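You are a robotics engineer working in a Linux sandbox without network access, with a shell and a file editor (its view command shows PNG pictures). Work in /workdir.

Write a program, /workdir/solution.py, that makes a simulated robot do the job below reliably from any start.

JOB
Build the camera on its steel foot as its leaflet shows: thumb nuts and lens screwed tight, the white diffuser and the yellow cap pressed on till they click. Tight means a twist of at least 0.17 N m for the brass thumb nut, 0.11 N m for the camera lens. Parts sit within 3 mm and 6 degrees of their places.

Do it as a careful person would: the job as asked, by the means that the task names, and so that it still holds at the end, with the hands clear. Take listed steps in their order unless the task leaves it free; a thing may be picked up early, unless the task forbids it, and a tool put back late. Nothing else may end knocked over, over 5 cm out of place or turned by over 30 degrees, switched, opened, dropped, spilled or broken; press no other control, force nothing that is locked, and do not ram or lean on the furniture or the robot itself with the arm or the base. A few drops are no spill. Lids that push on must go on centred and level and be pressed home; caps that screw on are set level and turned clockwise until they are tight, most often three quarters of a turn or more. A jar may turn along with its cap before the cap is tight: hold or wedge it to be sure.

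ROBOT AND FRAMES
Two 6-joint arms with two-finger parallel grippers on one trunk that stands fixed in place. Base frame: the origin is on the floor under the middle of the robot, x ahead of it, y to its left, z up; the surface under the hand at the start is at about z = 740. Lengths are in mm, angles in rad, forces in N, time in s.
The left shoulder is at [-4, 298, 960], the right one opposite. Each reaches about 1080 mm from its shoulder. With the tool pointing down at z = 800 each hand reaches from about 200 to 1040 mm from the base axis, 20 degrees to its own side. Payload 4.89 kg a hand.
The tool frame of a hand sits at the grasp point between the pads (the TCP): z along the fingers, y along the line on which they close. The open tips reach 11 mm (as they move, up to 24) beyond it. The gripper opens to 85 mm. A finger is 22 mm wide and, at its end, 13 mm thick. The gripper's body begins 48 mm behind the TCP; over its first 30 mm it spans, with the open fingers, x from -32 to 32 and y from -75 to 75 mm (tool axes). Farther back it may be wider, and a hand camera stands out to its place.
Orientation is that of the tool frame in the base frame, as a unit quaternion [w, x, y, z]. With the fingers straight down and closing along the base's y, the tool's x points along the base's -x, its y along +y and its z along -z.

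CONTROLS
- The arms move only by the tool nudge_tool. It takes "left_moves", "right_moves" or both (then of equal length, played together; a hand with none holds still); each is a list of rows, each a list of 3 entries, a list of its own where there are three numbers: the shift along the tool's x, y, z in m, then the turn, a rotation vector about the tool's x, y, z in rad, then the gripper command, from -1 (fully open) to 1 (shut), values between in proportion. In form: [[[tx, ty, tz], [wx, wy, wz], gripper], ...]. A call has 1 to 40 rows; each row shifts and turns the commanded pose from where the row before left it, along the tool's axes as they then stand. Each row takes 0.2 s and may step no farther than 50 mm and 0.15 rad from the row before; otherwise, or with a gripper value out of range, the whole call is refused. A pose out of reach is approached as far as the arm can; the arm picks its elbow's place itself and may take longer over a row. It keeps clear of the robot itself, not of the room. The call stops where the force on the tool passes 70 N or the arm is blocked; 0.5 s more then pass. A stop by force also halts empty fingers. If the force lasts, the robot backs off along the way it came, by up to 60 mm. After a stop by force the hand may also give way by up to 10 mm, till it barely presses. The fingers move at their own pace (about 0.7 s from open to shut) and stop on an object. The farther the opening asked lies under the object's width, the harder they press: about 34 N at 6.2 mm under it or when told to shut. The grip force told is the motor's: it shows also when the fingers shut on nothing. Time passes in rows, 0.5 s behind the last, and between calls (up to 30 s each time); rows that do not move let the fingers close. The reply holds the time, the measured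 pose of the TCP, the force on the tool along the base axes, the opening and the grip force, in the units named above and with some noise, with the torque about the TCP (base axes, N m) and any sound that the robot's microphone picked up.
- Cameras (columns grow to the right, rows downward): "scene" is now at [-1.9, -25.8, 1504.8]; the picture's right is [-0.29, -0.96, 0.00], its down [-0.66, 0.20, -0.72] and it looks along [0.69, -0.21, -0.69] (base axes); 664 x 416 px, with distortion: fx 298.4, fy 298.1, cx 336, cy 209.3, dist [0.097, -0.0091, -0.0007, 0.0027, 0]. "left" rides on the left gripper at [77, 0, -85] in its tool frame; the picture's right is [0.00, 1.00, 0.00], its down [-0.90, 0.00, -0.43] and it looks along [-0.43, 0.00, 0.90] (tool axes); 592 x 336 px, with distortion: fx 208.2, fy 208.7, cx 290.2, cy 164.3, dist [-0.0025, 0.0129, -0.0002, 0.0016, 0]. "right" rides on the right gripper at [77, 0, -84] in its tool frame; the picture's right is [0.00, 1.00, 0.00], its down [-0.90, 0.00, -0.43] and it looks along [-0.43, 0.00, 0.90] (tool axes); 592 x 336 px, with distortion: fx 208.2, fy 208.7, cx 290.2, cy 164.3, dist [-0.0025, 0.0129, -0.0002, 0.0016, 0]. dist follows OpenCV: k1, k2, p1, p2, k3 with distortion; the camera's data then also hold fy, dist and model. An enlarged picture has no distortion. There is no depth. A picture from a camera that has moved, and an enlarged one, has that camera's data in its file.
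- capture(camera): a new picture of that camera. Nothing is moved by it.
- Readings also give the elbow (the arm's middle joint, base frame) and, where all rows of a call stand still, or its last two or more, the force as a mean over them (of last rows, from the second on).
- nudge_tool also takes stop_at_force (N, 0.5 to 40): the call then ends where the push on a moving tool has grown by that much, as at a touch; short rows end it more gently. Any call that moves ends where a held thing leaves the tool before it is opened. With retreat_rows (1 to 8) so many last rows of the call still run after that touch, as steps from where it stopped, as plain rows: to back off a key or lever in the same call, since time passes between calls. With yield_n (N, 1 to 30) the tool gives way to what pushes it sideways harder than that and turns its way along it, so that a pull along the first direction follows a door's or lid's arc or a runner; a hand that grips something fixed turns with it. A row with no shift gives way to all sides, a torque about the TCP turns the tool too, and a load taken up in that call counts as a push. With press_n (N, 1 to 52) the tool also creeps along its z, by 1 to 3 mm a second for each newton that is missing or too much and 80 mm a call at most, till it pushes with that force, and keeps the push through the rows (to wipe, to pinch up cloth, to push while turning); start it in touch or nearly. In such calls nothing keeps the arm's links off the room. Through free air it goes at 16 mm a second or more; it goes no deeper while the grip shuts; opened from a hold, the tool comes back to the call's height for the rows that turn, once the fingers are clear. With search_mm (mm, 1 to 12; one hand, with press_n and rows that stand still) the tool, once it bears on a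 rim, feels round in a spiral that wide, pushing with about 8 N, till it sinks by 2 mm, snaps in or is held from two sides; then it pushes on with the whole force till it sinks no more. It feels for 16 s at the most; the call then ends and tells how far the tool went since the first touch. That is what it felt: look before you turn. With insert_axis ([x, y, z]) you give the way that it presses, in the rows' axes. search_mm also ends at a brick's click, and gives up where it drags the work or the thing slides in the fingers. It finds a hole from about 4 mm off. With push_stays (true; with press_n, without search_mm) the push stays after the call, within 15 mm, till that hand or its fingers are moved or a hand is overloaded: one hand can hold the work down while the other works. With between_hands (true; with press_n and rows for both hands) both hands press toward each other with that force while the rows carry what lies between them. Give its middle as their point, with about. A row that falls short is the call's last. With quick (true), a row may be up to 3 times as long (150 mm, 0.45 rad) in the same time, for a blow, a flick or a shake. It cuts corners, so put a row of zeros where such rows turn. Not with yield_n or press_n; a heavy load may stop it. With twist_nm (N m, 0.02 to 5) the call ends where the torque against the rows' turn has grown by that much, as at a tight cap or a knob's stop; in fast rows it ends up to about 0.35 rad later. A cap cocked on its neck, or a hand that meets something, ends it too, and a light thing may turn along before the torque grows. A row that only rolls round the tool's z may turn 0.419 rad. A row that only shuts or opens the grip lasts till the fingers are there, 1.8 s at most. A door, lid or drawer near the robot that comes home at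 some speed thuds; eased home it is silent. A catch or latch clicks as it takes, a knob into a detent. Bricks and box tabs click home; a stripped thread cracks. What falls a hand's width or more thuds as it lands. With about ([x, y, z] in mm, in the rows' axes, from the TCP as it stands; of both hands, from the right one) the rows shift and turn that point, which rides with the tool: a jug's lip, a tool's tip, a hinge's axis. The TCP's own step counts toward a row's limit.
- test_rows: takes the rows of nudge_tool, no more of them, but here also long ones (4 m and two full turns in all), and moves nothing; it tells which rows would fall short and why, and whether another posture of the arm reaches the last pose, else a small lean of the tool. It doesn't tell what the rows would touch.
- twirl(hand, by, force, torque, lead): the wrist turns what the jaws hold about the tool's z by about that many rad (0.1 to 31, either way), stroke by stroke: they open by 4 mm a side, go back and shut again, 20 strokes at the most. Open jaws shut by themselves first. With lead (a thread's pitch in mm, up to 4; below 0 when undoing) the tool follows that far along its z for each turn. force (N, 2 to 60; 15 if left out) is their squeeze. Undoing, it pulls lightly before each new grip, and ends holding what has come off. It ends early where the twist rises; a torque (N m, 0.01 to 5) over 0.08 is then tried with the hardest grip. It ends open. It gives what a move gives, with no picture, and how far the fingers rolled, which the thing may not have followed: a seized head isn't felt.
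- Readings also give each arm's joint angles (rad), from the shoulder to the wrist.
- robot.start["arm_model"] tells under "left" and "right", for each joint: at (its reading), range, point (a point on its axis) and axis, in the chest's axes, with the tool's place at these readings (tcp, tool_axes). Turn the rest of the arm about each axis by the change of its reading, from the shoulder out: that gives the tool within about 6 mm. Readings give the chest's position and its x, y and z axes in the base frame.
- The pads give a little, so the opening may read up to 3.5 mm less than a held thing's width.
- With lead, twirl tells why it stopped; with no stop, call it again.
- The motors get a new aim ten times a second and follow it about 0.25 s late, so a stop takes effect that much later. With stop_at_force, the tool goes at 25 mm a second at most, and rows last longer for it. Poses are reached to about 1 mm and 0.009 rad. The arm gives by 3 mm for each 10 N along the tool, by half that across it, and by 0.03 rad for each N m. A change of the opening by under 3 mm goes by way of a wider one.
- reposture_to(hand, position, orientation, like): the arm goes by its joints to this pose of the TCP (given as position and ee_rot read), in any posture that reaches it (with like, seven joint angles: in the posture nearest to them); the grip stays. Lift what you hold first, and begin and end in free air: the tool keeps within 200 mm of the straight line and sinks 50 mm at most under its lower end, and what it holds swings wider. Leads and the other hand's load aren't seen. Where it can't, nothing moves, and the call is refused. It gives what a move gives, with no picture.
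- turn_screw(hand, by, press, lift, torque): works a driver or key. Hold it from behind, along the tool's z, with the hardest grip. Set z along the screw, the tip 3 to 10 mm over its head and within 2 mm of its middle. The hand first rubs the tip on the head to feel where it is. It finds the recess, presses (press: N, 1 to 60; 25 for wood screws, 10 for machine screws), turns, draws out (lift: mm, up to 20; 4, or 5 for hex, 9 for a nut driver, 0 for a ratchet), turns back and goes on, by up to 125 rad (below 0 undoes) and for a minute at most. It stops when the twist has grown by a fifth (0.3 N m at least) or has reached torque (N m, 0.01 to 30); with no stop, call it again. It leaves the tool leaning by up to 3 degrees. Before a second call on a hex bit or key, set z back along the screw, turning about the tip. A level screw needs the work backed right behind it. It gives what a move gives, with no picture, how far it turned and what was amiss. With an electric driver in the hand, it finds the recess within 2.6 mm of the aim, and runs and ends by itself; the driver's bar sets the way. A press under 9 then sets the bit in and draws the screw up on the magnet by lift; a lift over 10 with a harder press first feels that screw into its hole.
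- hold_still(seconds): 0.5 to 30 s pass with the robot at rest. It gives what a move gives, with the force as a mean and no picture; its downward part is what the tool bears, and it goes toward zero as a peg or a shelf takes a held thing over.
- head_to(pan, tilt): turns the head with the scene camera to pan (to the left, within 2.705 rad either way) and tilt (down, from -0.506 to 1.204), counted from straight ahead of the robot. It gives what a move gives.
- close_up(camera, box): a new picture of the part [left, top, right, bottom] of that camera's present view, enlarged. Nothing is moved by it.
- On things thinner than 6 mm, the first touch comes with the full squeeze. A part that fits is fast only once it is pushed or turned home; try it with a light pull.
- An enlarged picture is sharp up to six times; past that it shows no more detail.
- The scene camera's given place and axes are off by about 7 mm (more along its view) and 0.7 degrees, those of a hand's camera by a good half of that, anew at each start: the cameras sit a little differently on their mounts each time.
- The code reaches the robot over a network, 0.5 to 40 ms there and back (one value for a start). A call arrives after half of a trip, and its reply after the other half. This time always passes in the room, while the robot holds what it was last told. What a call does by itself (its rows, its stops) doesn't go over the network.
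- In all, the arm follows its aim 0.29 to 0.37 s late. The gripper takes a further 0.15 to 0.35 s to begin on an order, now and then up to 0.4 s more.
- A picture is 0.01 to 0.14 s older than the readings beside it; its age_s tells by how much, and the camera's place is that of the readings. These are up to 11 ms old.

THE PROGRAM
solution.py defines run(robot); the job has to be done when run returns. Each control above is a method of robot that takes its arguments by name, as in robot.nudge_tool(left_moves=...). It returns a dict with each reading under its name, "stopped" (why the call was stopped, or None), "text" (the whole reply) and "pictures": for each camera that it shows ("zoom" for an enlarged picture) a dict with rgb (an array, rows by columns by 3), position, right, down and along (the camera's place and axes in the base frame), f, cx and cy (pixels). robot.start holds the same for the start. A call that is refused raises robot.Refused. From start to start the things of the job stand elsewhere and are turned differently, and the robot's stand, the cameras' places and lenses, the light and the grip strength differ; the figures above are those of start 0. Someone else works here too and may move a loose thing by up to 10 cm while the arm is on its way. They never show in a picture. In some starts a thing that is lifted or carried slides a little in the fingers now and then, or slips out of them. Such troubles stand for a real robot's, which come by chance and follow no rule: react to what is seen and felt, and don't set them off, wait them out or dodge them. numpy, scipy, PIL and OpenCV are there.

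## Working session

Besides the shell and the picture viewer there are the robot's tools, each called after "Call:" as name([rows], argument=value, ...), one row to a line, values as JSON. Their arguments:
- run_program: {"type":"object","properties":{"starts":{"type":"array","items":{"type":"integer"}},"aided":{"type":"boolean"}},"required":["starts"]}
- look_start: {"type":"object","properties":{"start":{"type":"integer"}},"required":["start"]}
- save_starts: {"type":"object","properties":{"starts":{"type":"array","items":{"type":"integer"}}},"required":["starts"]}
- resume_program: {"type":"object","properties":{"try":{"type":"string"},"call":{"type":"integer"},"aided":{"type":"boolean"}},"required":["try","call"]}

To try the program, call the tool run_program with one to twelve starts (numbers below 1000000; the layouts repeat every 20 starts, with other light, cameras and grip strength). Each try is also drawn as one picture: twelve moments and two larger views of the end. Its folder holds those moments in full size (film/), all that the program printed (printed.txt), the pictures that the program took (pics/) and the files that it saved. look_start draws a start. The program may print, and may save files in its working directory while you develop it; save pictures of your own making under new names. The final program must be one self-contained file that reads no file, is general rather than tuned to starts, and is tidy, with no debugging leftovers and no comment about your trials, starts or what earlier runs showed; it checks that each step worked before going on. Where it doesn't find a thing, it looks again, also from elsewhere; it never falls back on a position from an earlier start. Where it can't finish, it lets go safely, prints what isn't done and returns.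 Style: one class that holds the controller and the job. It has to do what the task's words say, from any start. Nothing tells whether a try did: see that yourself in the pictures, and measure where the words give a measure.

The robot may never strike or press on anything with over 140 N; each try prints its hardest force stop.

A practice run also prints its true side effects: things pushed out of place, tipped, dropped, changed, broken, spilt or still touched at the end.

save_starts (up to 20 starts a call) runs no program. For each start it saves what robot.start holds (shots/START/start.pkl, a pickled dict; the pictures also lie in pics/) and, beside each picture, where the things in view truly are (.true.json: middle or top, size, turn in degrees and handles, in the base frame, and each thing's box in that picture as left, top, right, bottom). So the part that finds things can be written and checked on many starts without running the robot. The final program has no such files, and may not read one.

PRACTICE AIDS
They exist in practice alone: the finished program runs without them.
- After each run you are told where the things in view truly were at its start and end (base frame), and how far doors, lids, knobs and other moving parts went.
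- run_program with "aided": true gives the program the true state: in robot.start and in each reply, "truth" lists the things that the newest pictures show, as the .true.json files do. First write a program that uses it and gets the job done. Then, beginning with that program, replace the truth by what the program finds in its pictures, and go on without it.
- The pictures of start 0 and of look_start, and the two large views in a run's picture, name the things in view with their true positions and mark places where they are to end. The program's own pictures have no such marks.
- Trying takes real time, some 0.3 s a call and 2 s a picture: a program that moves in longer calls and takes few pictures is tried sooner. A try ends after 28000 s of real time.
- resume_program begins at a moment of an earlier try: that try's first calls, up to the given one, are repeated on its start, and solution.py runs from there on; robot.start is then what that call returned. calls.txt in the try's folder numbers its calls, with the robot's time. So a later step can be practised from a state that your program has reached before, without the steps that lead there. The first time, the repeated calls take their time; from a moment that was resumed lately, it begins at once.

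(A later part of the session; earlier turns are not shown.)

```bash
cd /workdir && sed -n 1,520p solution.py
```

```text
"""Builds the inspection camera on its steel foot, step by step as its leaflet shows.

Lengths are in mm and angles in rad. A pose is a 4 x 4 matrix in the base frame. A stance
is (x, y, z, heading, lean): the tool points down, with its camera behind the heading, and
then leans about the line on which its fingers close.
"""
import re
from contextlib import suppress
from itertools import chain, compress, product
from types import SimpleNamespace as Record

import cv2
import numpy as np
from scipy.ndimage import gaussian_filter1d, maximum_filter
from scipy.spatial.transform import Rotation

TABLE = 740.0
STUD = 37.0
PITCH = 0.8
FULL_OPENING = 85.0
HOVER = 80.0
LEANS = (0.0, -0.15, -0.3, -0.45, -0.6, -0.75, -0.9)
SKEWS = (0.0, -0.33, 0.33)
DOWN = np.array([0.0, 0.0, -1.0])
CAMERA_PLACE = np.array([76.8, 0.0, -84.8])
CAMERA_AXES = np.array([[0.0, -0.9027, -0.4303], [1.0, 0.0, 0.0], [0.0, -0.4303, 0.9027]])

# The kit's bay, measured from the table's edge at the yellow tape: u to the back, v to the left.
BAY_U, BAY_V = (-15.0, 420.0), (-75.0, 495.0)
WALL_V, LEAFLET_U, LEAFLET_SLOPE = 497.0, 415.0, 0.42


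def tube(r, z0, z1, bore=0.0, x=0.0, tinted=True):
    return Record(r=r, half=None, bore=bore, z0=z0, z1=z1, x=x, y=0.0, tinted=tinted)


def box(length, width, z0, z1, x=0.0, y=0.0, tinted=True):
    half = np.array([length, width]) / 2
    return Record(r=float(np.hypot(*half)), half=half, bore=0.0, z0=z0, z1=z1, x=x, y=y,
                  tinted=tinted)


def kind(name, tint, solids, width, tip, count=1, marks=(), under=(), grips=(), reversible=False):
    """A part: its solids, the circles (r, z, x) on its top and the outlines on its underside.

    The fingers close on `width`, with their tips `tip` over its underside. `grips` lists
    the tool's headings against the part's long axis; a round part has none.
    """
    height, radius = max(s.z1 for s in solids), max(s.r for s in solids)
    return Record(name=name, tint=tint, solids=solids, width=width, tip=tip, count=count, marks=marks,
                  under=list(under), grips=grips, reversible=reversible, height=height, radius=radius,
                  size=max(radius, height / 2), middle=np.array([0, 0, height / 2]))


def stud_holes(z):
    return [(3.0, z, -STUD), (3.0, z, STUD)]


ENDWAYS, SQUARE = (0.0, np.pi), (0.0, np.pi / 2, np.pi, -np.pi / 2)
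HOLES = [tube(3, 0, 0, x=x) for x in (-STUD, STUD)]
FOOT = kind('steel foot', None, [box(129.8, 89.4, 0, 13.6)]
            + [s for x in (-STUD, STUD) for s in (tube(4.5, 14, 16.8, x=x), tube(2.5, 17, 65.3, x=x))],
            89.4, 0, grips=ENDWAYS)
POST = kind("foot's stud", None, [tube(2.5, 17, 65.3)], 5, 24)
PROCESSOR = kind('processor board', 'red', [box(88, 44, 0, 1.6), box(24, 24, 1.6, 14.6, tinted=False)],
                 24, 4.5, marks=stud_holes(1.6), under=HOLES, grips=SQUARE)
SPACER = kind('spacer', 'brass', [tube(6, 0, 18, bore=3.3)], 12, 5, count=2,
              under=[tube(3.4, 0, 0)], reversible=True)
SENSOR = kind('sensor board', 'green', [box(88, 44, 0, 1.6), box(24, 24, 1.6, 12.8, tinted=False)],
              24, 4, marks=stud_holes(1.6), under=HOLES, grips=SQUARE)
HOUSING = kind('housing', 'blue', [box(102, 56, 0, 43.1), tube(14, 43, 48.6, bore=10.6, tinted=False)],
               56, 20, marks=stud_holes(43), under=[box(96, 50, 0, 0)], grips=ENDWAYS)
NUT = kind('thumb nut', 'brass', [tube(12.25, 3.5, 14, bore=3.2), tube(7, 0, 3.5)], 24.5, 6.5, count=2,
           under=[tube(3.2, 0, 0)])
FILTER = kind('colour filter', 'teal', [tube(10, 0, 15.2)], 20, 7.5, marks=[(8.1, 15.2, 0)],
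              under=[tube(8.2, 0, 0)], reversible=True)
LENS = kind('lens', 'dark', [tube(19, 0, 24), tube(15, 24, 65)], 30, 42, marks=[(11.1, 65.2, 0)],
            under=[tube(14.5, 0, 0)])
FOCUS = kind('focus ring', 'orange', [tube(21, 0, 12, bore=15.5)], 42, 2.5,
             under=[tube(15.6, 0, 0)], reversible=True)
LIGHT = kind('light ring', 'dotted', [tube(29, 0, 15, bore=15.6, tinted=False), tube(26.7, 15, 15.3, bore=22.5),
                                      tube(19.5, 15, 20, bore=15.6, tinted=False)], 58, 3, under=[tube(15.7, 0, 0)])
DIFFUSER = kind('diffuser', 'white', [tube(29, 0, 9, bore=20)], 58, 2, under=[tube(20.1, 0, 0)], reversible=True)
CAP = kind('dust cap', 'yellow', [tube(18.5, 0, 13)], 37, 4, under=[tube(15.4, 0, 0)])
KINDS = (FOOT, PROCESSOR, SPACER, SENSOR, HOUSING, NUT, FILTER, LENS, FOCUS, LIGHT, DIFFUSER, CAP)
LIGHT_BODY = kind('light ring', 'slate', [tube(29, 0, 15, bore=15.6), tube(19.5, 15, 20, bore=15.6)], 58, 3)
ALIKE = ({'brass', 'yellow'}, {'dark', 'dotted', 'slate'})


def step(part, on, entry, seat, rest=None, x=0.0, torque=0.0, click=False):
    """A step of the leaflet: a part goes down on another.

    Its underside meets the other at the height `entry`, sinks freely to `rest`,
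    and is screwed or pressed on to `seat`.
    """
    return Record(part=part, on=on, entry=entry, seat=seat, rest=rest or seat, x=x, torque=torque, click=click)


STEPS = [step(PROCESSOR, FOOT, 65.3, 17),
         step(SPACER, FOOT, 65.3, 18.6, x=-STUD),
         step(SPACER, FOOT, 65.3, 18.6, x=STUD),
         step(SENSOR, FOOT, 65.3, 36.6),
         step(HOUSING, FOOT, 26, 14),
         step(NUT, FOOT, 65.3, 57, rest=62, x=-STUD, torque=0.17),
         step(NUT, FOOT, 65.3, 57, rest=62, x=STUD, torque=0.17),
         step(FILTER, HOUSING, 62.8, 57),
         step(LENS, HOUSING, 62.8, 57, rest=59.6, torque=0.11),
         step(FOCUS, LENS, 122, 81),
         step(LIGHT, LENS, 122, 93),
         step(DIFFUSER, LIGHT, 113, 108, rest=109, click=True),
         step(CAP, LENS, 122, 116.3, rest=117.5, click=True)]
# Beside the bay: a wiring panel, its leads, and a window sill. UNSEEN fills it till it is surveyed.
FURNITURE = [box(300, 600, 0, 135, x=418, y=-390), box(300, 600, 0, 15, x=150, y=-385),
             box(900, 110, 280, 380, x=-560, y=WALL_V)]
UNSEEN = box(450, 600, 0, 80, x=205, y=210)
HUES = {'red': (0, 8), 'orange': (19, 7), 'brass': (41, 9), 'yellow': (46, 9),
        'green': (136, 14), 'teal': (182, 11), 'blue': (214, 11)}
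SHADES = {'dark': (0.7, 0.5), 'slate': (0.95, 0.75), 'white': (1.06, 1.22)}


# ---------------------------------------------------------------- geometry

def among(thing, things):
    return any(thing is other for other in things)


def ranked(results):
    """Results that begin with their score, the best first."""
    return sorted(results, key=lambda result: -result[0])


def best_of(results):
    return ranked(results)[0]


def pose_at(position=(0, 0, 0), turn=(0, 0, 0)):
    pose = np.eye(4)
    pose[:3, :3] = Rotation.from_rotvec(turn).as_matrix()
    pose[:3, 3] = position
    return pose


def apply(pose, points):
    return points @ pose[:3, :3].T + pose[:3, 3]


def unapply(pose, points):
    return (points - pose[:3, 3]) @ pose[:3, :3]


def between(a, b):
    """Pose b as seen from pose a."""
    return np.linalg.solve(a, b)


def turn_of(pose):
    return Rotation.from_matrix(pose[:3, :3]).as_rotvec()


def yaw_of(pose):
    return float(np.arctan2(pose[1, 0], pose[0, 0]))


def tilt_of(pose):
    return float(np.arccos(np.clip(pose[2, 2], -1, 1)))


def upright(pose):
    return pose_at(pose[:3, 3], [0, 0, yaw_of(pose)])


def middle_of(item):
    return apply(item.pose, item.part.middle)


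def on_its_base(item):
    """Whether a part stands upright on the table."""
    return tilt_of(item.pose) < 0.05 and item.pose[2, 3] < TABLE + 2


def wrap(angle):
    return (angle + np.pi) % (2 * np.pi) - np.pi


def stance_axes(stances):
    heading, lean = stances[..., 3], stances[..., 4]
    ahead = np.stack([np.cos(heading), np.sin(heading), 0 * heading], -1)
    side = np.stack([-np.sin(heading), np.cos(heading), 0 * heading], -1)
    along = ahead * np.sin(lean)[..., None] - np.cos(lean)[..., None] * [0, 0, 1]
    return np.stack([np.cross(side, along), side, along], -1)


def stance_pose(stance):
    pose = pose_at(stance[:3])
    pose[:3, :3] = stance_axes(np.asarray(stance, float))
    return pose


def stance_of(pose):
    heading = np.arctan2(-pose[0, 1], pose[1, 1])
    lean = np.arctan2(pose[:2, 2] @ [np.cos(heading), np.sin(heading)], -pose[2, 2])
    return np.r_[pose[:3, 3], heading, lean]


def stances_along(corners, step, turn):
    """Stances along straight legs, with a pause at each corner."""
    path = [corners[0]]
    for a, b in zip(corners, corners[1:]):
        count = np.ceil(max(np.linalg.norm((b - a)[:3]) / step, np.linalg.norm((b - a)[3:]) / turn))
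        if np.linalg.norm((b - a) * [1, 1, 1, 100, 100]) > 1e-6:
            path += list(np.linspace(a, b, int(count) + 1)[0 if len(path) > 1 else 1:])
    return np.array(path if len(path) > 1 else corners[:2])


def tip_depth(opening):
    """How far the fingertips reach beyond the TCP: they advance as the fingers close."""
    return np.sqrt(57.0 ** 2 - ((opening - 12) / 2) ** 2) - 32.9


def wide_for(width):
    """The opening with which the fingers go down round a part."""
    return min(FULL_OPENING, 1.06 * width + 13)


def gripper_solids(opening):
    """What hides things from the hand's own camera, in the tool frame."""
    tip, solids = tip_depth(opening), [box(64, 80, -100, -46)]
    for side in (-1, 1):
        solids += [box(24, 15.5, tip - 39, tip + 0.8, y=side * (opening / 2 + 7)),
                   box(32, 38, tip - 62, tip - 37, y=side * (opening / 2 + 13)),
                   box(34, 26, -90, -30, y=side * 62)]
    return solids


def gripper_balls(opening):
    """Balls (x, y, z, r) in the tool frame that fill the hand and its camera."""
    tip = tip_depth(opening)
    balls = [(0, 0, -z, 40) for z in (88, 120, 155, 190)]
    balls += [(82, 0, -97, 23), (55, 0, -115, 16), (-38, 0, -100, 22)]
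    for side in (-1, 1):
        balls += [(x, side * (opening / 2 + 6.5), tip - z, 7.5) for x in (-5, 5) for z in (7, 17, 27)]
        balls += [(0, side * (opening / 2 + 15), tip - 47, 17)]
        joint, pivot = np.array([side * (opening / 2 + 7), tip - 44.5]), np.array([side * 13, -77.5])
        balls += [(x, *(joint + share * (pivot - joint)), 10) for x in (-10, 10) for share in (0.05, 0.35)]
        balls += [(0, side * 60, -z, 16) for z in (46, 65, 83)]
    return np.array(balls, float)


def gap_to(solid, points):
    """Signed distance of points from a solid (its bore counts as filled)."""
    x, y, z = points[..., 0] - solid.x, points[..., 1] - solid.y, points[..., 2]
    if solid.half is None:
        gaps = [np.hypot(x, y) - solid.r]
    else:
        gaps = [abs(x) - solid.half[0], abs(y) - solid.half[1]]
    gaps = np.array(gaps + [np.maximum(solid.z0 - z, z - solid.z1)])
    return np.linalg.norm(np.maximum(gaps, 0), axis=0) + np.minimum(gaps.max(0), 0)


def rim(solid, z, radius=None):
    """Points round a solid at the height z."""
    if solid.half is None or radius:
        angle = np.linspace(0, 2 * np.pi, 32, endpoint=False)
        flat = (radius or solid.r) * np.c_[np.cos(angle), np.sin(angle)]
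    else:
        flat = solid.half * [(1, 1), (-1, 1), (-1, -1), (1, -1)]
    return np.c_[flat + [solid.x, solid.y], np.full(len(flat), z)]


def hull_points(solids):
    return np.vstack([rim(s, z) for s in solids for z in (s.z0, s.z1)])


def skin_of(part):
    """Points spread over a part's rims."""
    points = []
    for solid in part.solids:
        for z in (solid.z0, solid.z1):
            ring = rim(solid, z)
            points += [ring[::3]] if solid.half is None else list(np.linspace(ring, np.roll(ring, 1, 0), 9)[1:])
    return np.vstack(points)


def flanks_of(part):
    """Where the fingers can close on a fallen part: the part's axis, the width, and points to bear on."""
    body = part.solids[0]
    if body.half is None:
        ends = rim(body, part.height / 2, min(s.r for s in part.solids) - 1.5)
        return [(1, 2 * body.r, np.outer(np.arange(body.z0 + 0.5, body.z1), [0, 0, 1])), (2, part.height, ends)]
    along = np.arange(-body.half[0] + 1, body.half[0], 1 if body.z1 < 5 else 4)
    face = np.array([(x, 0, z) for x in along for z in np.arange(0.8, body.z1, 4)])
    flanks = [(1, 2 * body.half[1], face)]
    if part is HOUSING:
        corners = rim(box(*(2 * body.half - 3), 0, 0), body.z1 / 2)
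        edge = np.vstack(np.linspace(corners, np.roll(corners, 1, 0), 50))
        flanks.append((2, body.z1, edge[abs(edge[:, 0]) > 36]))
    return flanks


def level_poses(part, pose, axis):
    """The poses, near the given one, in which an axis of the part lies level."""
    spins = np.arctan2(pose[2, 1], pose[2, 0]) + np.arange(8 if axis == 1 else 1) * np.pi / 8
    middle, poses = apply(pose, part.middle), []
    for spun in (pose @ pose_at(turn=[0, 0, spin]) for spin in ([0] if part.grips else spins)):
        way = spun[:3, axis]
        if abs(way[2]) < (0.4 if part.grips else 0.12):
            turn = np.cross(way, way * [1, 1, 0]) / np.hypot(*way[:2])
            poses.append(pose_at(middle, turn) @ pose_at(-middle) @ spun)
    return poses


def best_tip(patch, hull, floors):
    """Where the fingertips cover most of a patch, and how much they cover; all in the tool's axes.

    They keep the part's hull off the palm, and stay over the floors (way down, distance).
    """
    x, z = (grid.ravel() for grid in np.meshgrid(np.arange(patch[:, 0].min() - 8, patch[:, 0].max() + 8),
                                                 np.arange(patch[:, 2].min(), hull[:, 2].min() + 60)))
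    free = np.all([x * down[0] + 11 * abs(down[0]) + z * down[2] < far - 1.3 for down, far in floors], axis=0)
    if not free.any():
        return None, 0
    x, z = x[free], z[free]
    covered = (abs(x[:, None] - patch[:, 0]) < 9.5) & (abs(z[:, None] - patch[:, 2] - 14) < 13)
    cover = np.minimum(covered.sum(1), 18)
    off_centre = abs(covered @ patch[:, 0] / np.maximum(covered.sum(1), 1) - x)
    best = np.argmax(cover - 0.05 * z - 0.1 * off_centre)
    return np.array([x[best], patch[0, 1], z[best]]), cover[best]


def edges_of(part, eye):
    """Points, directions and weights of a part's edges, for an eye in the part's frame."""
    found = []

    def circle(r, z, x, weight):
        angle = np.linspace(0, 2 * np.pi, int(np.clip(3.5 * r, 18, 64)), endpoint=False)
        cos, sin = np.cos(angle), np.sin(angle)
        found.append(np.c_[x + r * cos, r * sin, z + 0 * cos, -sin, cos, 0 * cos, weight + 0 * cos])

    def line(a, b, weight):
        length = np.linalg.norm(b - a)
        if length > 4:
            share = np.linspace(1.5 / length, 1 - 1.5 / length, int(np.clip(length / 2, 4, 28)))
            found.append(np.c_[a + np.outer(share, b - a),
                               np.tile(np.r_[(b - a) / length, weight], (len(share), 1))])

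    for s in part.solids + part.under:
        high, low = (0.5, 1) if eye[2] < 0 else (1, 0.5 if s.z0 == 0 else 0.3)
        high = high if s.z1 > 0 else float(eye[2] < 0)
        if s.half is None:
            circle(s.r - 0.1, s.z1 - 0.1, s.x, high)
            if s.z1 - s.z0 > 1:
                circle(s.r - 0.1, s.z0 + 0.3, s.x, low)
            if s.bore and not any(upper.z0 == s.z1 and upper.bore == s.bore for upper in part.solids):
                circle(s.bore, s.z1 - 0.1, s.x, high)
            towards = np.arctan2(eye[1], eye[0] - s.x)
            spread = np.arccos(min(1.0, s.r / np.hypot(eye[1], eye[0] - s.x)))
            for angle in (towards - spread, towards + spread):
                x, y = s.x + s.r * np.cos(angle), s.r * np.sin(angle)
                line(np.array([x, y, s.z0]), np.array([x, y, s.z1]), 1)
        else:
            weight = 1 if s.tinted else 0.3
            top, bottom = rim(s, s.z1 - 0.1), rim(s, s.z0 + 0.2)
            for i in range(4):
                line(top[i - 1], top[i], high * weight)
                if s.z1 > 0:
                    line(bottom[i - 1], bottom[i], low * weight)
                    line(bottom[i], top[i], 0.7 * weight)
    for r, z, x in part.marks:
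        circle(r, z, x, 1)
    found = np.vstack(found)
    return found[:, :3], found[:, 3:6], found[:, 6]


def hidden(points, eye, bodies):
    """Which points the bodies (solids, pose, margin) hide from the eye."""
    rays = eye - points
    lengths = np.linalg.norm(rays, axis=1, keepdims=True)
    steps = np.r_[np.arange(0, 8, 0.8), np.arange(8, min(170, lengths.min() - 15), 1.6)]
    marched = points[:, None] + (rays / lengths)[:, None] * steps[:, None]
    result = np.zeros(len(points), bool)
    for solids, pose, margin in bodies:
        x, y, z = np.moveaxis(unapply(pose, marched), -1, 0)
        for s in solids:
            inside = (z > s.z0 - margin) & (z < s.z1 + margin)
            if s.half is None:
                square = (x - s.x) ** 2 + y ** 2
                inside &= square < (s.r + margin) ** 2
                if s.bore:
                    inside &= square > (s.bore - margin) ** 2
            else:
                inside &= (abs(x - s.x) < s.half[0] + margin) & (abs(y - s.y) < s.half[1] + margin)
            result |= inside.any(1)
    return result


# ---------------------------------------------------------------- pictures

def make_view(picture):
    """A picture without distortion and colour cast, with its camera's pose."""
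    rgb, f, cx, cy = picture['rgb'], picture['f'], picture['cx'], picture['cy']
    if picture.get('dist') is not None:
        ideal = np.array([[f, 0, cx], [0, f, cy], [0, 0, 1]])
        real = np.array([[f, 0, cx], [0, picture['fy'], cy], [0, 0, 1]])
        rgb = cv2.undistort(rgb, real, np.array(picture['dist'], float), None, ideal)
    rgb = rgb.astype(np.float32)
    some = rgb[::4, ::4].reshape(-1, 3)
    grey = some[(np.ptp(some, axis=1) < 0.25 * some.max(1)) & (some.max(1) > 45)]
    if len(grey) > 300:
        rgb /= np.median(grey / grey.mean(1, keepdims=True), axis=0)
    pose = pose_at(picture['position'])
    pose[:3, :3] = Rotation.from_matrix(
        np.array([picture['right'], picture['down'], picture['along']]).T).as_matrix()
    red, green, blue = np.moveaxis(np.sqrt(rgb + 4), -1, 0)
    tones = np.dstack([(red + green + blue) / 3, red - green, (red + green) / 2 - blue])
    return Record(rgb=rgb, tones=tones, pose=pose, told=pose, f=f, centre=np.array([cx, cy]),
                  size=np.array(rgb.shape[1::-1]), hand=[], tints={})


def project(view, points):
    local = unapply(view.pose, points)
    return view.f * local[..., :2] / np.maximum(local[..., 2:], 1.0) + view.centre


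def ray_through(view, pixel):
    return view.pose[:3, :3] @ np.r_[(np.asarray(pixel) - view.centre) / view.f, 1]


def on_level(view, pixel, z):
    """Where the ray through a pixel meets the level z."""
    ray = ray_through(view, pixel)
    return view.pose[:3, 3] + ray * (z - view.pose[2, 3]) / min(ray[2], -0.02)


def sample(image, pixels):
    return cv2.remap(image, pixels.astype(np.float32), None, cv2.INTER_LINEAR)


def in_picture(view, pixels, border=3):
    return ((pixels > border) & (pixels < view.size - 1 - border)).all(-1)


def ramp(values, low, high):
    return np.clip((values - low) / (high - low), 0, 1)


def disc(radius):
    return cv2.getStructuringElement(cv2.MORPH_ELLIPSE, (2 * max(1, round(radius)) + 1,) * 2)


def pixels_per_mm(view):
    """The scale of the table in the middle of a picture."""
    return view.f / unapply(view.pose, on_level(view, view.size / 2, TABLE))[2]


def tint_map(view, tint):
    """How well each pixel (0 to 1) agrees with a colour."""
    if tint not in view.tints:
        rgb = cv2.GaussianBlur(view.rgb, (0, 0), 0.7)
        red, green, blue = np.moveaxis(rgb / (rgb.max(2, keepdims=True) + 12), -1, 0)
        a, b = red - (green + blue) / 2, 0.866 * (green - blue)
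        strength = np.hypot(a, b)
        if tint in HUES:
            hue, width = HUES[tint]
            off = abs(np.degrees(wrap(np.arctan2(b, a) - np.radians(hue))))
            match = ramp(off, 1.7 * width, width) * ramp(strength, 0.17, 0.34)
        elif tint == 'dotted':
            per_mm, light = pixels_per_mm(view), rgb[..., :2].mean(2) + 8
            dots = ramp(light / cv2.morphologyEx(light, cv2.MORPH_OPEN, disc(3.5 * per_mm)), 1.25, 1.6)
            match = cv2.dilate(dots * ramp(green - blue, 0.03, 0.1) * ramp(strength, 0.6, 0.45), disc(1.9 * per_mm))
        else:
            ratio = rgb.mean(2) / table_brightness(view, rgb.mean(2), strength < 0.2)
            match = ramp(ratio, *SHADES[tint]) * ramp(strength, 0.36, 0.24)
            if tint == 'slate':
                match *= 0.5 + 0.5 * ramp(blue - green, 0, 0.04)
        view.tints[tint] = match.astype(np.float32)
    return view.tints[tint]


def table_brightness(view, brightness, grey):
    """The brightness of the bare table round each pixel."""
    typical = np.percentile(brightness[grey], 60) if grey.any() else brightness.mean()
    plain = np.where(grey & (brightness > 0.45 * typical), brightness, typical)
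    shrink = min(1.0, max(view.pose[2, 3] - TABLE, 100) / view.f / 4)
    small = cv2.resize(plain, None, fx=shrink, fy=shrink, interpolation=cv2.INTER_AREA)
    small = cv2.medianBlur(np.clip(small, 1, 255).astype(np.uint8), 27)
    return cv2.resize(cv2.blur(small.astype(np.float32), (5, 5)), brightness.shape[::-1])


def paint(canvas, pixels, value):
    outline = cv2.convexHull(np.round(np.clip(pixels, -2000, 3000) * 8).astype(np.int32))
    cv2.fillConvexPoly(canvas, outline, value, shift=3)
    return canvas


def stencil(view, part, pose, corner, scale, shape):
    """A part's image in a window: 1 where it has its colour, 2 where another, else 0."""
    canvas = np.zeros(shape, np.uint8)

    def pixels(points):
        return (project(view, apply(pose, points)) - corner) * scale

    eye = unapply(pose, view.pose[:3, 3])[2]
    for s in sorted(part.solids, key=lambda s: s.z1 * eye):
        paint(canvas, pixels(hull_points([s])), 1 if s.tinted else 2)
        if s.bore and eye > s.z1:
            paint(canvas, pixels(rim(s, s.z1, s.bore)), 2)
    for r, z, x in part.marks:
        if eye > z:
            paint(canvas, pixels(rim(tube(0.85 * r, z, z, x=x), z)), 2)
    bore = min(s.bore for s in part.solids)
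    if bore > 10:
        ends = [paint(np.zeros(shape, np.uint8), pixels(rim(part.solids[0], z, bore)), 1)
                for z in (0, part.height)]
        canvas[(ends[0] & ends[1]) > 0] = 0
    return canvas


def slide_stencil(view, tint, known, part, pose, reach):
    """The best agreement of a part's image with a colour map near a pose, and its shift."""
    pixels = project(view, apply(pose, hull_points(part.solids)))
```

```bash
cd /workdir && sed -n 520,900p solution.py
```

```text
    pixels = project(view, apply(pose, hull_points(part.solids)))
    per_mm = view.f / max(unapply(view.pose, apply(pose, part.middle))[2], 50)
    scale = min(1.0, 26 / (part.size * per_mm))
    band = 1 + max(2, round(min(0.35 * part.radius + 1, 6) * per_mm * scale))
    slack = int(reach * per_mm * scale) + 1
    corner = pixels.min(0) - (band + 1) / scale
    width, height = np.minimum(np.ptp(pixels, axis=0) * scale, 200).astype(int) + 2 * band + 3
    drawn = stencil(view, part, pose, corner, scale, (height, width))
    inner, outer = drawn == 1, (cv2.dilate(drawn, disc(band)) > 0) & (cv2.dilate(drawn, disc(1)) == 0)
    warp = np.c_[np.eye(2) * scale, slack - corner * scale]
    size = (width + 2 * slack, height + 2 * slack)
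    tint, known = cv2.warpAffine(tint, warp, size), cv2.warpAffine(known, warp, size)

    def total(image, mask):
        return cv2.matchTemplate(image, mask.astype(np.float32), cv2.TM_CCORR)

    within = total(tint * (0.45 + 0.55 * known), inner) / (inner.sum() + 1)
    around = total(tint * known, outer) / np.maximum(total(known, outer), 0.5 * outer.sum() + 1)
    _, best, _, place = cv2.minMaxLoc(within - around)
    return best, (np.array(place) - slack) / scale


def edge_terms(view, part, pose, reach, seen):
    """How far the picture's edges lie from a part's, with the slopes for part and camera."""
    points, directions, weights = edges_of(part, unapply(pose, view.pose[:3, 3]))
    world = apply(pose, points)
    pixels = project(view, world)
    keep = seen & in_picture(view, pixels)
    if not keep.any():
        return None
    points, world, pixels, weights = points[keep], world[keep], pixels[keep], weights[keep]
    along = project(view, world + 0.1 * directions[keep] @ pose[:3, :3].T) - pixels
    along /= np.linalg.norm(along, axis=1, keepdims=True) + 1e-9
    across = along[:, ::-1] * [-1, 1]
    local = unapply(view.pose, world)
    per_pixel = local[:, 2] / view.f
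    span = max(1.5, reach / per_pixel.mean())
    offsets = np.arange(-np.ceil(span) - 2, np.ceil(span) + 2.1, 0.5)
    lines = pixels[:, None] + offsets[:, None] * across[:, None]
    profiles = sum(sample(view.tones, lines + k * along[:, None]) for k in (-2, -1, 0, 1, 2)) / 5
    steep = np.linalg.norm(gaussian_filter1d(profiles, 1.5, axis=1, order=1), axis=2)
    peaks = (steep[:, 1:-1] >= steep[:, :-2]) & (steep[:, 1:-1] >= steep[:, 2:])
    worth = peaks * np.sqrt(steep[:, 1:-1]) * np.exp(-0.7 * (offsets[1:-1] / span) ** 2)
    best, row = worth.argmax(1) + 1, np.arange(len(points))
    before, peak, after = (steep[row, best + k] for k in (-1, 0, 1))
    found = offsets[best] + 0.25 * np.clip(
        (before - after) / np.minimum(before - 2 * peak + after, -1e-6), -1, 1)
    pull = np.c_[across, -(across * local[:, :2]).sum(1) / local[:, 2]]
    own = pull @ view.pose[:3, :3].T @ pose[:3, :3]
    return Record(off=found * per_pixel, weight=weights, grain=per_pixel.mean(),
                  clear=ramp(peak, 0.025, 0.1) * (worth.max(1) > 0),
                  part=np.c_[own, np.cross(points, own)], camera=-np.c_[pull, np.cross(local, pull)])


def edges_seen(view, part, pose, others=()):
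    eye = view.pose[:3, 3]
    points, _, weights = edges_of(part, unapply(pose, eye))
    return (weights > 0) & ~hidden(apply(pose, points), eye, [(part.solids, pose, -0.4)] + view.hand + list(others))


def trust(terms, reach):
    """Weights that let stray edges count for little."""
    scale = max(0.3 * reach, 0.4 * terms.grain)
    return terms.weight * terms.clear / (1 + (terms.off / scale) ** 2) / (0.25 + terms.grain ** 2)


def borne_out(terms):
    """How much of a part's visible edges the picture shows."""
    return float((terms.weight * terms.clear) @ (abs(terms.off) < 0.3 + 0.6 * terms.grain))


def support(terms):
    """The share of a part's visible edges that the picture shows."""
    return borne_out(terms) / max(terms.weight.sum(), 15)


def fit_edges(views, part, pose, spread, reach=2.5, others=(), frame=np.eye(4)):
    """Refines a pose on the pictures' edges; `spread` is its leeway along and about the frame's axes."""
    axes = np.kron(np.eye(2), pose[:3, :3].T @ frame[:3, :3])
    stiffness = axes / np.maximum(spread, 1e-4) ** 2 @ axes.T
    moved, seen, all_terms = np.zeros(6), None, []
    for index, near in enumerate(np.geomspace(reach, min(reach, 0.6), 8)):
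        if index in (0, 4):
            seen = [edges_seen(view, part, pose, others) for view in views]
        all_terms = [edge_terms(view, part, pose, near, s) for view, s in zip(views, seen)]
        all_terms = [terms for terms in all_terms if terms]
        matrix, vector = stiffness, -stiffness @ moved
        for terms in all_terms:
            weighted = terms.part.T * trust(terms, near)
            matrix, vector = matrix + weighted @ terms.part, vector + weighted @ terms.off
        step = np.linalg.solve(matrix, vector)
        moved += step
        pose = pose @ pose_at(step[:3], step[3:])
    return pose, float(np.mean([support(terms) for terms in all_terms] or [0]))


def snap(view, part, pose, reach, others=()):
    """Shifts a part across its axis to where its edges meet the most of the picture's."""
    points, directions, weights = edges_of(part, unapply(pose, view.pose[:3, 3]))
    seen = edges_seen(view, part, pose, others)
    if not seen.any():
        return pose
    points, directions, weights = points[seen], directions[seen], weights[seen]
    along = project(view, apply(pose, points + 0.1 * directions)) - project(view, apply(pose, points))
    along /= np.linalg.norm(along, axis=1, keepdims=True) + 1e-9
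    steps = np.linspace(-reach, reach, 25)
    shifts = np.stack(np.meshgrid(steps, steps, [0]), -1).reshape(-1, 1, 3)
    pixels = project(view, apply(pose, points + shifts))
    grain = reach / 12 * view.f / np.linalg.norm(pose[:3, 3] - view.pose[:3, 3])
    tones = cv2.GaussianBlur(view.tones, (0, 0), max(0.6, 0.5 * grain))
    dx, dy = (sample(cv2.Sobel(tones, cv2.CV_32F, *order) / 8, pixels) for order in ((1, 0), (0, 1)))
    cos, sin = along[:, :1], along[:, 1:]
    steep = np.linalg.norm(dy * cos - dx * sin, axis=2) - 1.5 * np.linalg.norm(dx * cos + dy * sin, axis=2)
    worth = np.sqrt(np.clip(steep, 0, 0.8)) @ weights * (1 - 0.08 * (shifts ** 2).sum((1, 2)) / reach ** 2)
    return pose @ pose_at(shifts[worth.argmax(), 0])


def lying_spread(part, shift=20.0):
    """The leeway of a part that stands on the table."""
    return np.array([shift, shift, 0, 0, 0, shift / 40 if part.grips else 0])


def level_grid(frame, us, vs, z):
    u, v = np.meshgrid(us, vs, indexing='ij')
    return apply(frame, np.dstack([u, v, np.full(u.shape, z)]))


def from_above(view, image, grid):
    """An image redrawn on a level grid of points."""
    ahead = unapply(view.pose, grid)[..., 2] > 20
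    return sample(image, np.where(ahead[..., None], np.clip(project(view, grid), -9, 3000), -9))


def find_tape(views):
    """The bay's frame: where the leftmost yellow tape meets the table's edge, x along the tape."""
    grid = level_grid(np.eye(4), np.arange(200, 1250, 2.0), np.arange(-800, 800, 2.0), TABLE)
    points, lines = [], []
    for view in views:
        light, warm, yellow = np.moveaxis(from_above(view, view.tones, grid), -1, 0)
        yellow = np.maximum(yellow - abs(warm - 0.2 * yellow), 0) / (light + 2)
        thin = (cv2.morphologyEx(yellow, cv2.MORPH_TOPHAT, disc(5)) > 0.09).astype(np.uint8)
        thin = cv2.morphologyEx(thin, cv2.MORPH_OPEN, np.ones((2, 2), np.uint8))
        points.append(grid[thin > 0][:, :2])
        found = cv2.HoughLinesP(thin, 1, np.pi / 360, 50, minLineLength=60, maxLineGap=6)
        for c0, r0, c1, r1 in [] if found is None else found[:, 0]:
            a, b = sorted([grid[r0, c0, :2], grid[r1, c1, :2]], key=np.linalg.norm)
            lines.append((a, (b - a) / np.linalg.norm(b - a), np.linalg.norm(b - a)))
    if not lines:
        return None
    way = max(lines, key=lambda line: line[2])[1]
    left = np.array([-way[1], way[0]])
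    start, way, _ = max((line for line in lines if line[1] @ way > 0.99),
                        key=lambda line: line[0] @ left + 0.1 * line[2])
    points = np.vstack(points)
    for width in (14, 10, 8):
        near = points[abs((points - start) @ [-way[1], way[0]]) < width]
        line = cv2.fitLine(near.astype(np.float32), cv2.DIST_HUBER, 3, 0.01, 0.001).ravel()
        start, way = line[2:].astype(float), line[:2] * np.sign(line[:2] @ way)
    along = np.sort((near - start) @ way)
    front = along[np.argmax(along[12:] - along[:-12] < 12)]
    frame = pose_at([*(start + front * way), TABLE], [0, 0, np.arctan2(way[1], way[0])])
    return frame @ pose_at([front_edge(views, frame), 0, 0])


def front_edge(views, frame):
    """How far the table's edge lies from the first piece of tape that is in sight."""
    us, steps = np.arange(-160.0, 12.0), []
    grid = level_grid(frame, us, np.arange(-250.0, 460.0, 5), 0)
    for view in views:
        tone = from_above(view, view.tones[..., 0], grid)
        seen = cv2.erode(from_above(view, hand_mask(view), grid), np.ones((13, 1))) > 0.99
        step = abs(gaussian_filter1d(tone, 2, axis=0, order=1))
        steps.append([np.median(row[ok]) if ok.sum() > 25 else 0 for row, ok in zip(step, seen)])
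    steps = np.max(steps, axis=0)
    peaks = np.flatnonzero((steps == maximum_filter(steps, 9)) & (steps > max(0.03, 0.3 * steps.max())))
    return us[peaks[-1]] if len(peaks) else -7.0


def in_bay(bay, point, margin=0.0):
    u, v, _ = unapply(bay, point)
    return (BAY_U[0] - margin < u < BAY_U[1] + margin) and (BAY_V[0] - margin < v < BAY_V[1] + margin)


def hand_mask(view):
    """0 where the hand or its load fills the picture, else 1."""
    mask = np.ones(view.rgb.shape[:2], np.uint8)
    for solids, pose, _ in view.hand:
        for solid in solids:
            paint(mask, project(view, apply(pose, hull_points([solid]))), 0)
    return mask.astype(np.float32)


def colour_maps(view, part, bay, items=()):
    """Where a view shows a part's colour, and where that tells something: not on the tape or like items."""
    known = hand_mask(view)
    tint = tint_map(view, part.tint) * known
    family = next((family for family in ALIKE if part.tint in family), {part.tint})
    others = [apply(item.pose, hull_points(item.part.solids)) for item in items if item.part.tint in family]
    if 'yellow' in family:
        tape = apply(bay, hull_points([box(620, 17, 0, 0, x=305)]))
        others.append(np.vstack([np.linspace(tape[i - 1], tape[i], 40) for i in range(4)]))
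    for points in others:
        points = points[unapply(view.pose, points)[:, 2] > 40]
        if len(points):
            known = known * paint(np.ones(known.shape, np.uint8), project(view, points), 0)
    return tint, known


def blobs(view, tint, known, part):
    """The places on the table where a colour map has a patch of a part's size, the plainest first."""
    size = part.radius * pixels_per_mm(view)
    shrink = min(1.0, 8 / size)
    small = cv2.resize(tint * (0.4 + 0.6 * known), None, fx=shrink, fy=shrink, interpolation=cv2.INTER_AREA)
    near, wide = (cv2.GaussianBlur(small, (0, 0), share * size * shrink) for share in (0.7, 1.5))
    blurred = near - 0.8 * wide
    peaks = np.argwhere((blurred == maximum_filter(blurred, 7)) & (blurred > 0.03))
    return [on_level(view, (peak[::-1] + 0.5) / shrink, TABLE + part.height / 2)
            for peak in sorted(peaks, key=lambda peak: -blurred[tuple(peak)])]


def colour_patches(view, part, bay):
    """Where a patch of a standing part's colour and shape lies on the table, as a list of (score, pose)."""
    maps = colour_maps(view, part, bay)
    places = [place for place in blobs(view, *maps, part) if in_bay(bay, place, 15)]
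    yaws = np.arange(0, np.pi, np.pi / 15) if part.grips else [0.0]
    found = [best_of(match_stencil(view, *maps, part, pose_at([*place[:2], TABLE], [0, 0, yaw])) for yaw in yaws)
             for place in places[:4 if part.grips else 24]]
    return [(score, pose) for score, pose in found if score > 0.3 and in_bay(bay, pose[:3, 3], 5)]


def search_part(view, part, bay):
    """Where both colour and edges show a part standing on the table, as a list of (score, pose)."""
    found = []
    for _, pose in colour_patches(view, part, bay):
        pose, reach = (pose, 5.0) if part.grips else (snap(view, part, pose, 4.5), 1.2)
        pose, edges = fit_edges([view], part, pose, lying_spread(part), reach)
        found.append((edges * slide_stencil(view, *colour_maps(view, part, bay), part, pose, 0)[0], pose))
    return ranked(found)


def match_stencil(view, tint, known, part, pose):
    """Slides a part over its level to where it agrees best with a colour map."""
    for reach in (0.9 * part.radius, 3):
        score, shift = slide_stencil(view, tint, known, part, pose, reach)
        middle = apply(pose, part.middle)
        pose = pose_at(on_level(view, project(view, middle) + shift, middle[2]) - middle) @ pose
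    return score, pose


def rests_of(part):
    """For each side on which a part can lie, its turns about the vertical, as poses about its middle."""
    sides = [([0, 0, 0], 15 if part.grips else 1)]
    if not part.reversible:
        sides.append(([np.pi, 0, 0], sides[0][1]))
    if part not in (PROCESSOR, SENSOR):
        axes = ([1, 0, 0], [0, 1, 0]) if part.grips else ([1, 0, 0],)
        sides += [(np.multiply(axis, way * np.pi / 2), 15) for axis in axes for way in (1, -1)[:2 - part.reversible]]
    return [[pose_at(turn=[0, 0, yaw]) @ pose_at(turn=turn) @ pose_at(-part.middle)
             for yaw in np.arange(count) * np.pi / count] for turn, count in sides]


def flipped(part, pose):
    """The pose that has a part's body in the same place, but the other way up."""
    return pose @ pose_at([0, 0, part.solids[0].z0 + part.solids[0].z1], [np.pi, 0, 0])


def tilted(part, pose, angle):
    """A pose turned either way about each of the part's axes that matter."""
    return [pose @ pose_at(part.middle, way * axis) @ pose_at(-part.middle)
            for axis in np.eye(3)[:3 if part.grips else 2] for way in (-angle, angle)]


def on_table(part, pose):
    """A pose raised or lowered till the part lies on the table."""
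    return pose_at([0, 0, TABLE - apply(pose, hull_points(part.solids))[:, 2].min()]) @ pose


def looks_of(part):
    """The light ring is known by its lamps or, where they do not show, by its body."""
    return [LIGHT, LIGHT_BODY] if part is LIGHT else [part]


def search_fallen(view, part, bay, items):
    """Where a part may lie on any of its sides, as a list of (score, pose); `items` are known to be others."""
    found = []
    for look in looks_of(part):
        maps = colour_maps(view, look, bay, items)
        for place in [place for place in blobs(view, *maps, look) if in_bay(bay, place, 60)][:5]:
            poses = [best_of(match_stencil(view, *maps, look, on_table(part, pose_at(place) @ rest))
                             for rest in rests[::2]) for rests in rests_of(part)]
            found.append(best_of((score * (0.3 + fit_edges([view], part, pose, lying_spread(FOOT), 4)[1]), pose)
                                 for score, pose in poses))
    return ranked(found)


def match_views(views, maps, part, pose, reach):
    """Shifts a part to where it agrees best with the colour maps of several views: (score, pose)."""
    middle, matrix, vector, scores = apply(pose, part.middle), 0.002 * np.eye(3), np.zeros(3), []
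    for view, (tint, known) in zip(views, maps):
        score, shift = slide_stencil(view, tint, known, part, pose, reach)
        ray = ray_through(view, project(view, middle) + shift)
        across = max(score, 0) ** 2 * (np.eye(3) - np.outer(ray, ray) / (ray @ ray))
        matrix, vector = matrix + across, vector + across @ (view.pose[:3, 3] - middle)
        scores.append(score)
    return np.mean(scores), pose_at(np.linalg.solve(matrix, vector)) @ pose


def coloured_poses(views, maps, part, middle):
    """Poses near a point, for each of a part's sides, in which it agrees with the colour maps."""
    middle = apply(match_views(views, maps, part, pose_at(middle - part.middle), 35)[1], part.middle)
    found = []
    for rests in rests_of(part):
        poses = ranked(match_views(views, maps, part, pose_at(middle) @ rest, 0.6 * part.size) for rest in rests)
        poses = [match_views(views, maps, part, pose, 3) for _, pose in poses[:2]]
        best = poses[0]
        for angle in (0.25, 0.25, 0.25, 0.12, 0.12, 0.06):
            best = best_of([best] + [match_views(views, maps, part, pose, 3) for pose in tilted(part, best[1], angle)])
        found += [pose for _, pose in poses] + [on_table(part, poses[0][1]), best[1]]
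    return found


def fit_freely(views, part, middle, bay, items):
    """A part's pose, however it lies near a point, from close views; and how well they bear it out."""
    looks = [([colour_maps(view, look, bay, items) for view in views], look) for look in looks_of(part)]
    others = [(item.part.solids, item.pose, 0.5) for item in items
              if np.linalg.norm(item.pose[:2, 3] - middle[:2]) < item.part.radius + part.size + 50]
    spread = np.array([5, 5, 5, 0.2, 0.2, 0.2 * bool(part.grips)])

    def fit(pose):
        pose, share = fit_edges(views, part, pose, spread, 1.5 + 0.08 * part.size, others, pose)
        terms = [edge_terms(view, part, pose, 0.6, edges_seen(view, part, pose, others)) for view in views]
        surplus = sum(borne_out(some) - 0.45 * some.weight.sum() for some in terms if some)
        colour = max(0.05, *(match_views(views, *look, pose, 0)[0] for look in looks))
        return surplus * colour ** np.sign(surplus), pose, share * min(1.0, colour / 0.25)

    best = best_of(fit(pose) for look in looks for pose in coloured_poses(views, *look, middle))
    for _ in range(3):
        before, pose, share = best
        starts = [flipped(part, pose), pose] + (tilted(part, pose, 0.2) if 0.25 < share < 0.85 else [])
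        best = best_of([best] + [fit(pose) for pose in starts])
        if best[0] < before + 5:
            break
    _, pose, share = best
    return flipped(part, pose) if part.reversible and pose[2, 2] < 0 else pose, share


def search_foot(view, bay, others):
    """Where the foot may lie, by the straight edges of its plate, as a list of (score, pose)."""
    step, plate = 1.5, FOOT.solids[0]
    us, vs = np.arange(BAY_U[0] - 20, BAY_U[1], step), np.arange(BAY_V[0], BAY_V[1], step)
    grid = level_grid(bay, us, vs, plate.z1)
    known = hand_mask(view).astype(np.uint8)
    for solids, pose, _ in others:
        paint(known, project(view, apply(pose, hull_points(solids))), 0)
    known = cv2.erode(from_above(view, known.astype(np.float32), grid), np.ones((7, 7))) > 0.99
    tone = from_above(view, cv2.GaussianBlur(view.tones[..., 0], (0, 0), 0.8), grid)
    slopes = np.dstack([cv2.Sobel(tone, cv2.CV_32F, 0, 1), cv2.Sobel(tone, cv2.CV_32F, 1, 0)]) / 8
    middle, (long, short) = np.array(tone.shape[::-1]) / 2, np.round(plate.half / step).astype(int)
    size, found = int(2 * np.hypot(*middle)), []
    for yaw in np.arange(0, np.pi / 2, np.pi / 60):
        axes = np.array([[np.cos(yaw), np.sin(yaw)], [-np.sin(yaw), np.cos(yaw)]])
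        warp = np.c_[axes[::-1, ::-1], size / 2 - axes[::-1, ::-1] @ middle]
        parts = abs(slopes @ axes.T.astype(np.float32))
        edges = [cv2.warpAffine(ramp(parts[..., i] - 2 * parts[..., 1 - i], 0.02, 0.12) * known,
                                warp, (size, size)) for i in (0, 1)]
        edges = [cv2.dilate(edges[0], np.ones((3, 1))), cv2.dilate(edges[1], np.ones((1, 3)))]
        for turn, (a, b) in enumerate([(long, short), (short, long)]):
            ends, sides = cv2.blur(edges[0], (2 * b, 1)), cv2.blur(edges[1], (1, 2 * a))
            ends, sides = np.sqrt(abs(ends)), np.sqrt(abs(sides))
            total = np.roll(ends, a, 0) + np.roll(ends, -a, 0) + np.roll(sides, b, 1) + np.roll(sides, -b, 1)
            _, best, _, place = cv2.minMaxLoc(total)
            column, row = cv2.invertAffineTransform(warp) @ [*place, 1]
            found.append((best, bay @ pose_at([us[0] + row * step, vs[0] + column * step, 0],
                                              [0, 0, yaw + turn * np.pi / 2])))
    found = [fit_edges([view], FOOT, pose, lying_spread(FOOT), 3.5, others)[::-1]
             for _, pose in ranked(found)[:3]]
    return ranked(result for result in found if in_bay(bay, result[1][:3, 3], -40))


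class CameraBuilder:
    """Drives one arm with its hand camera, and builds the camera with it."""
```

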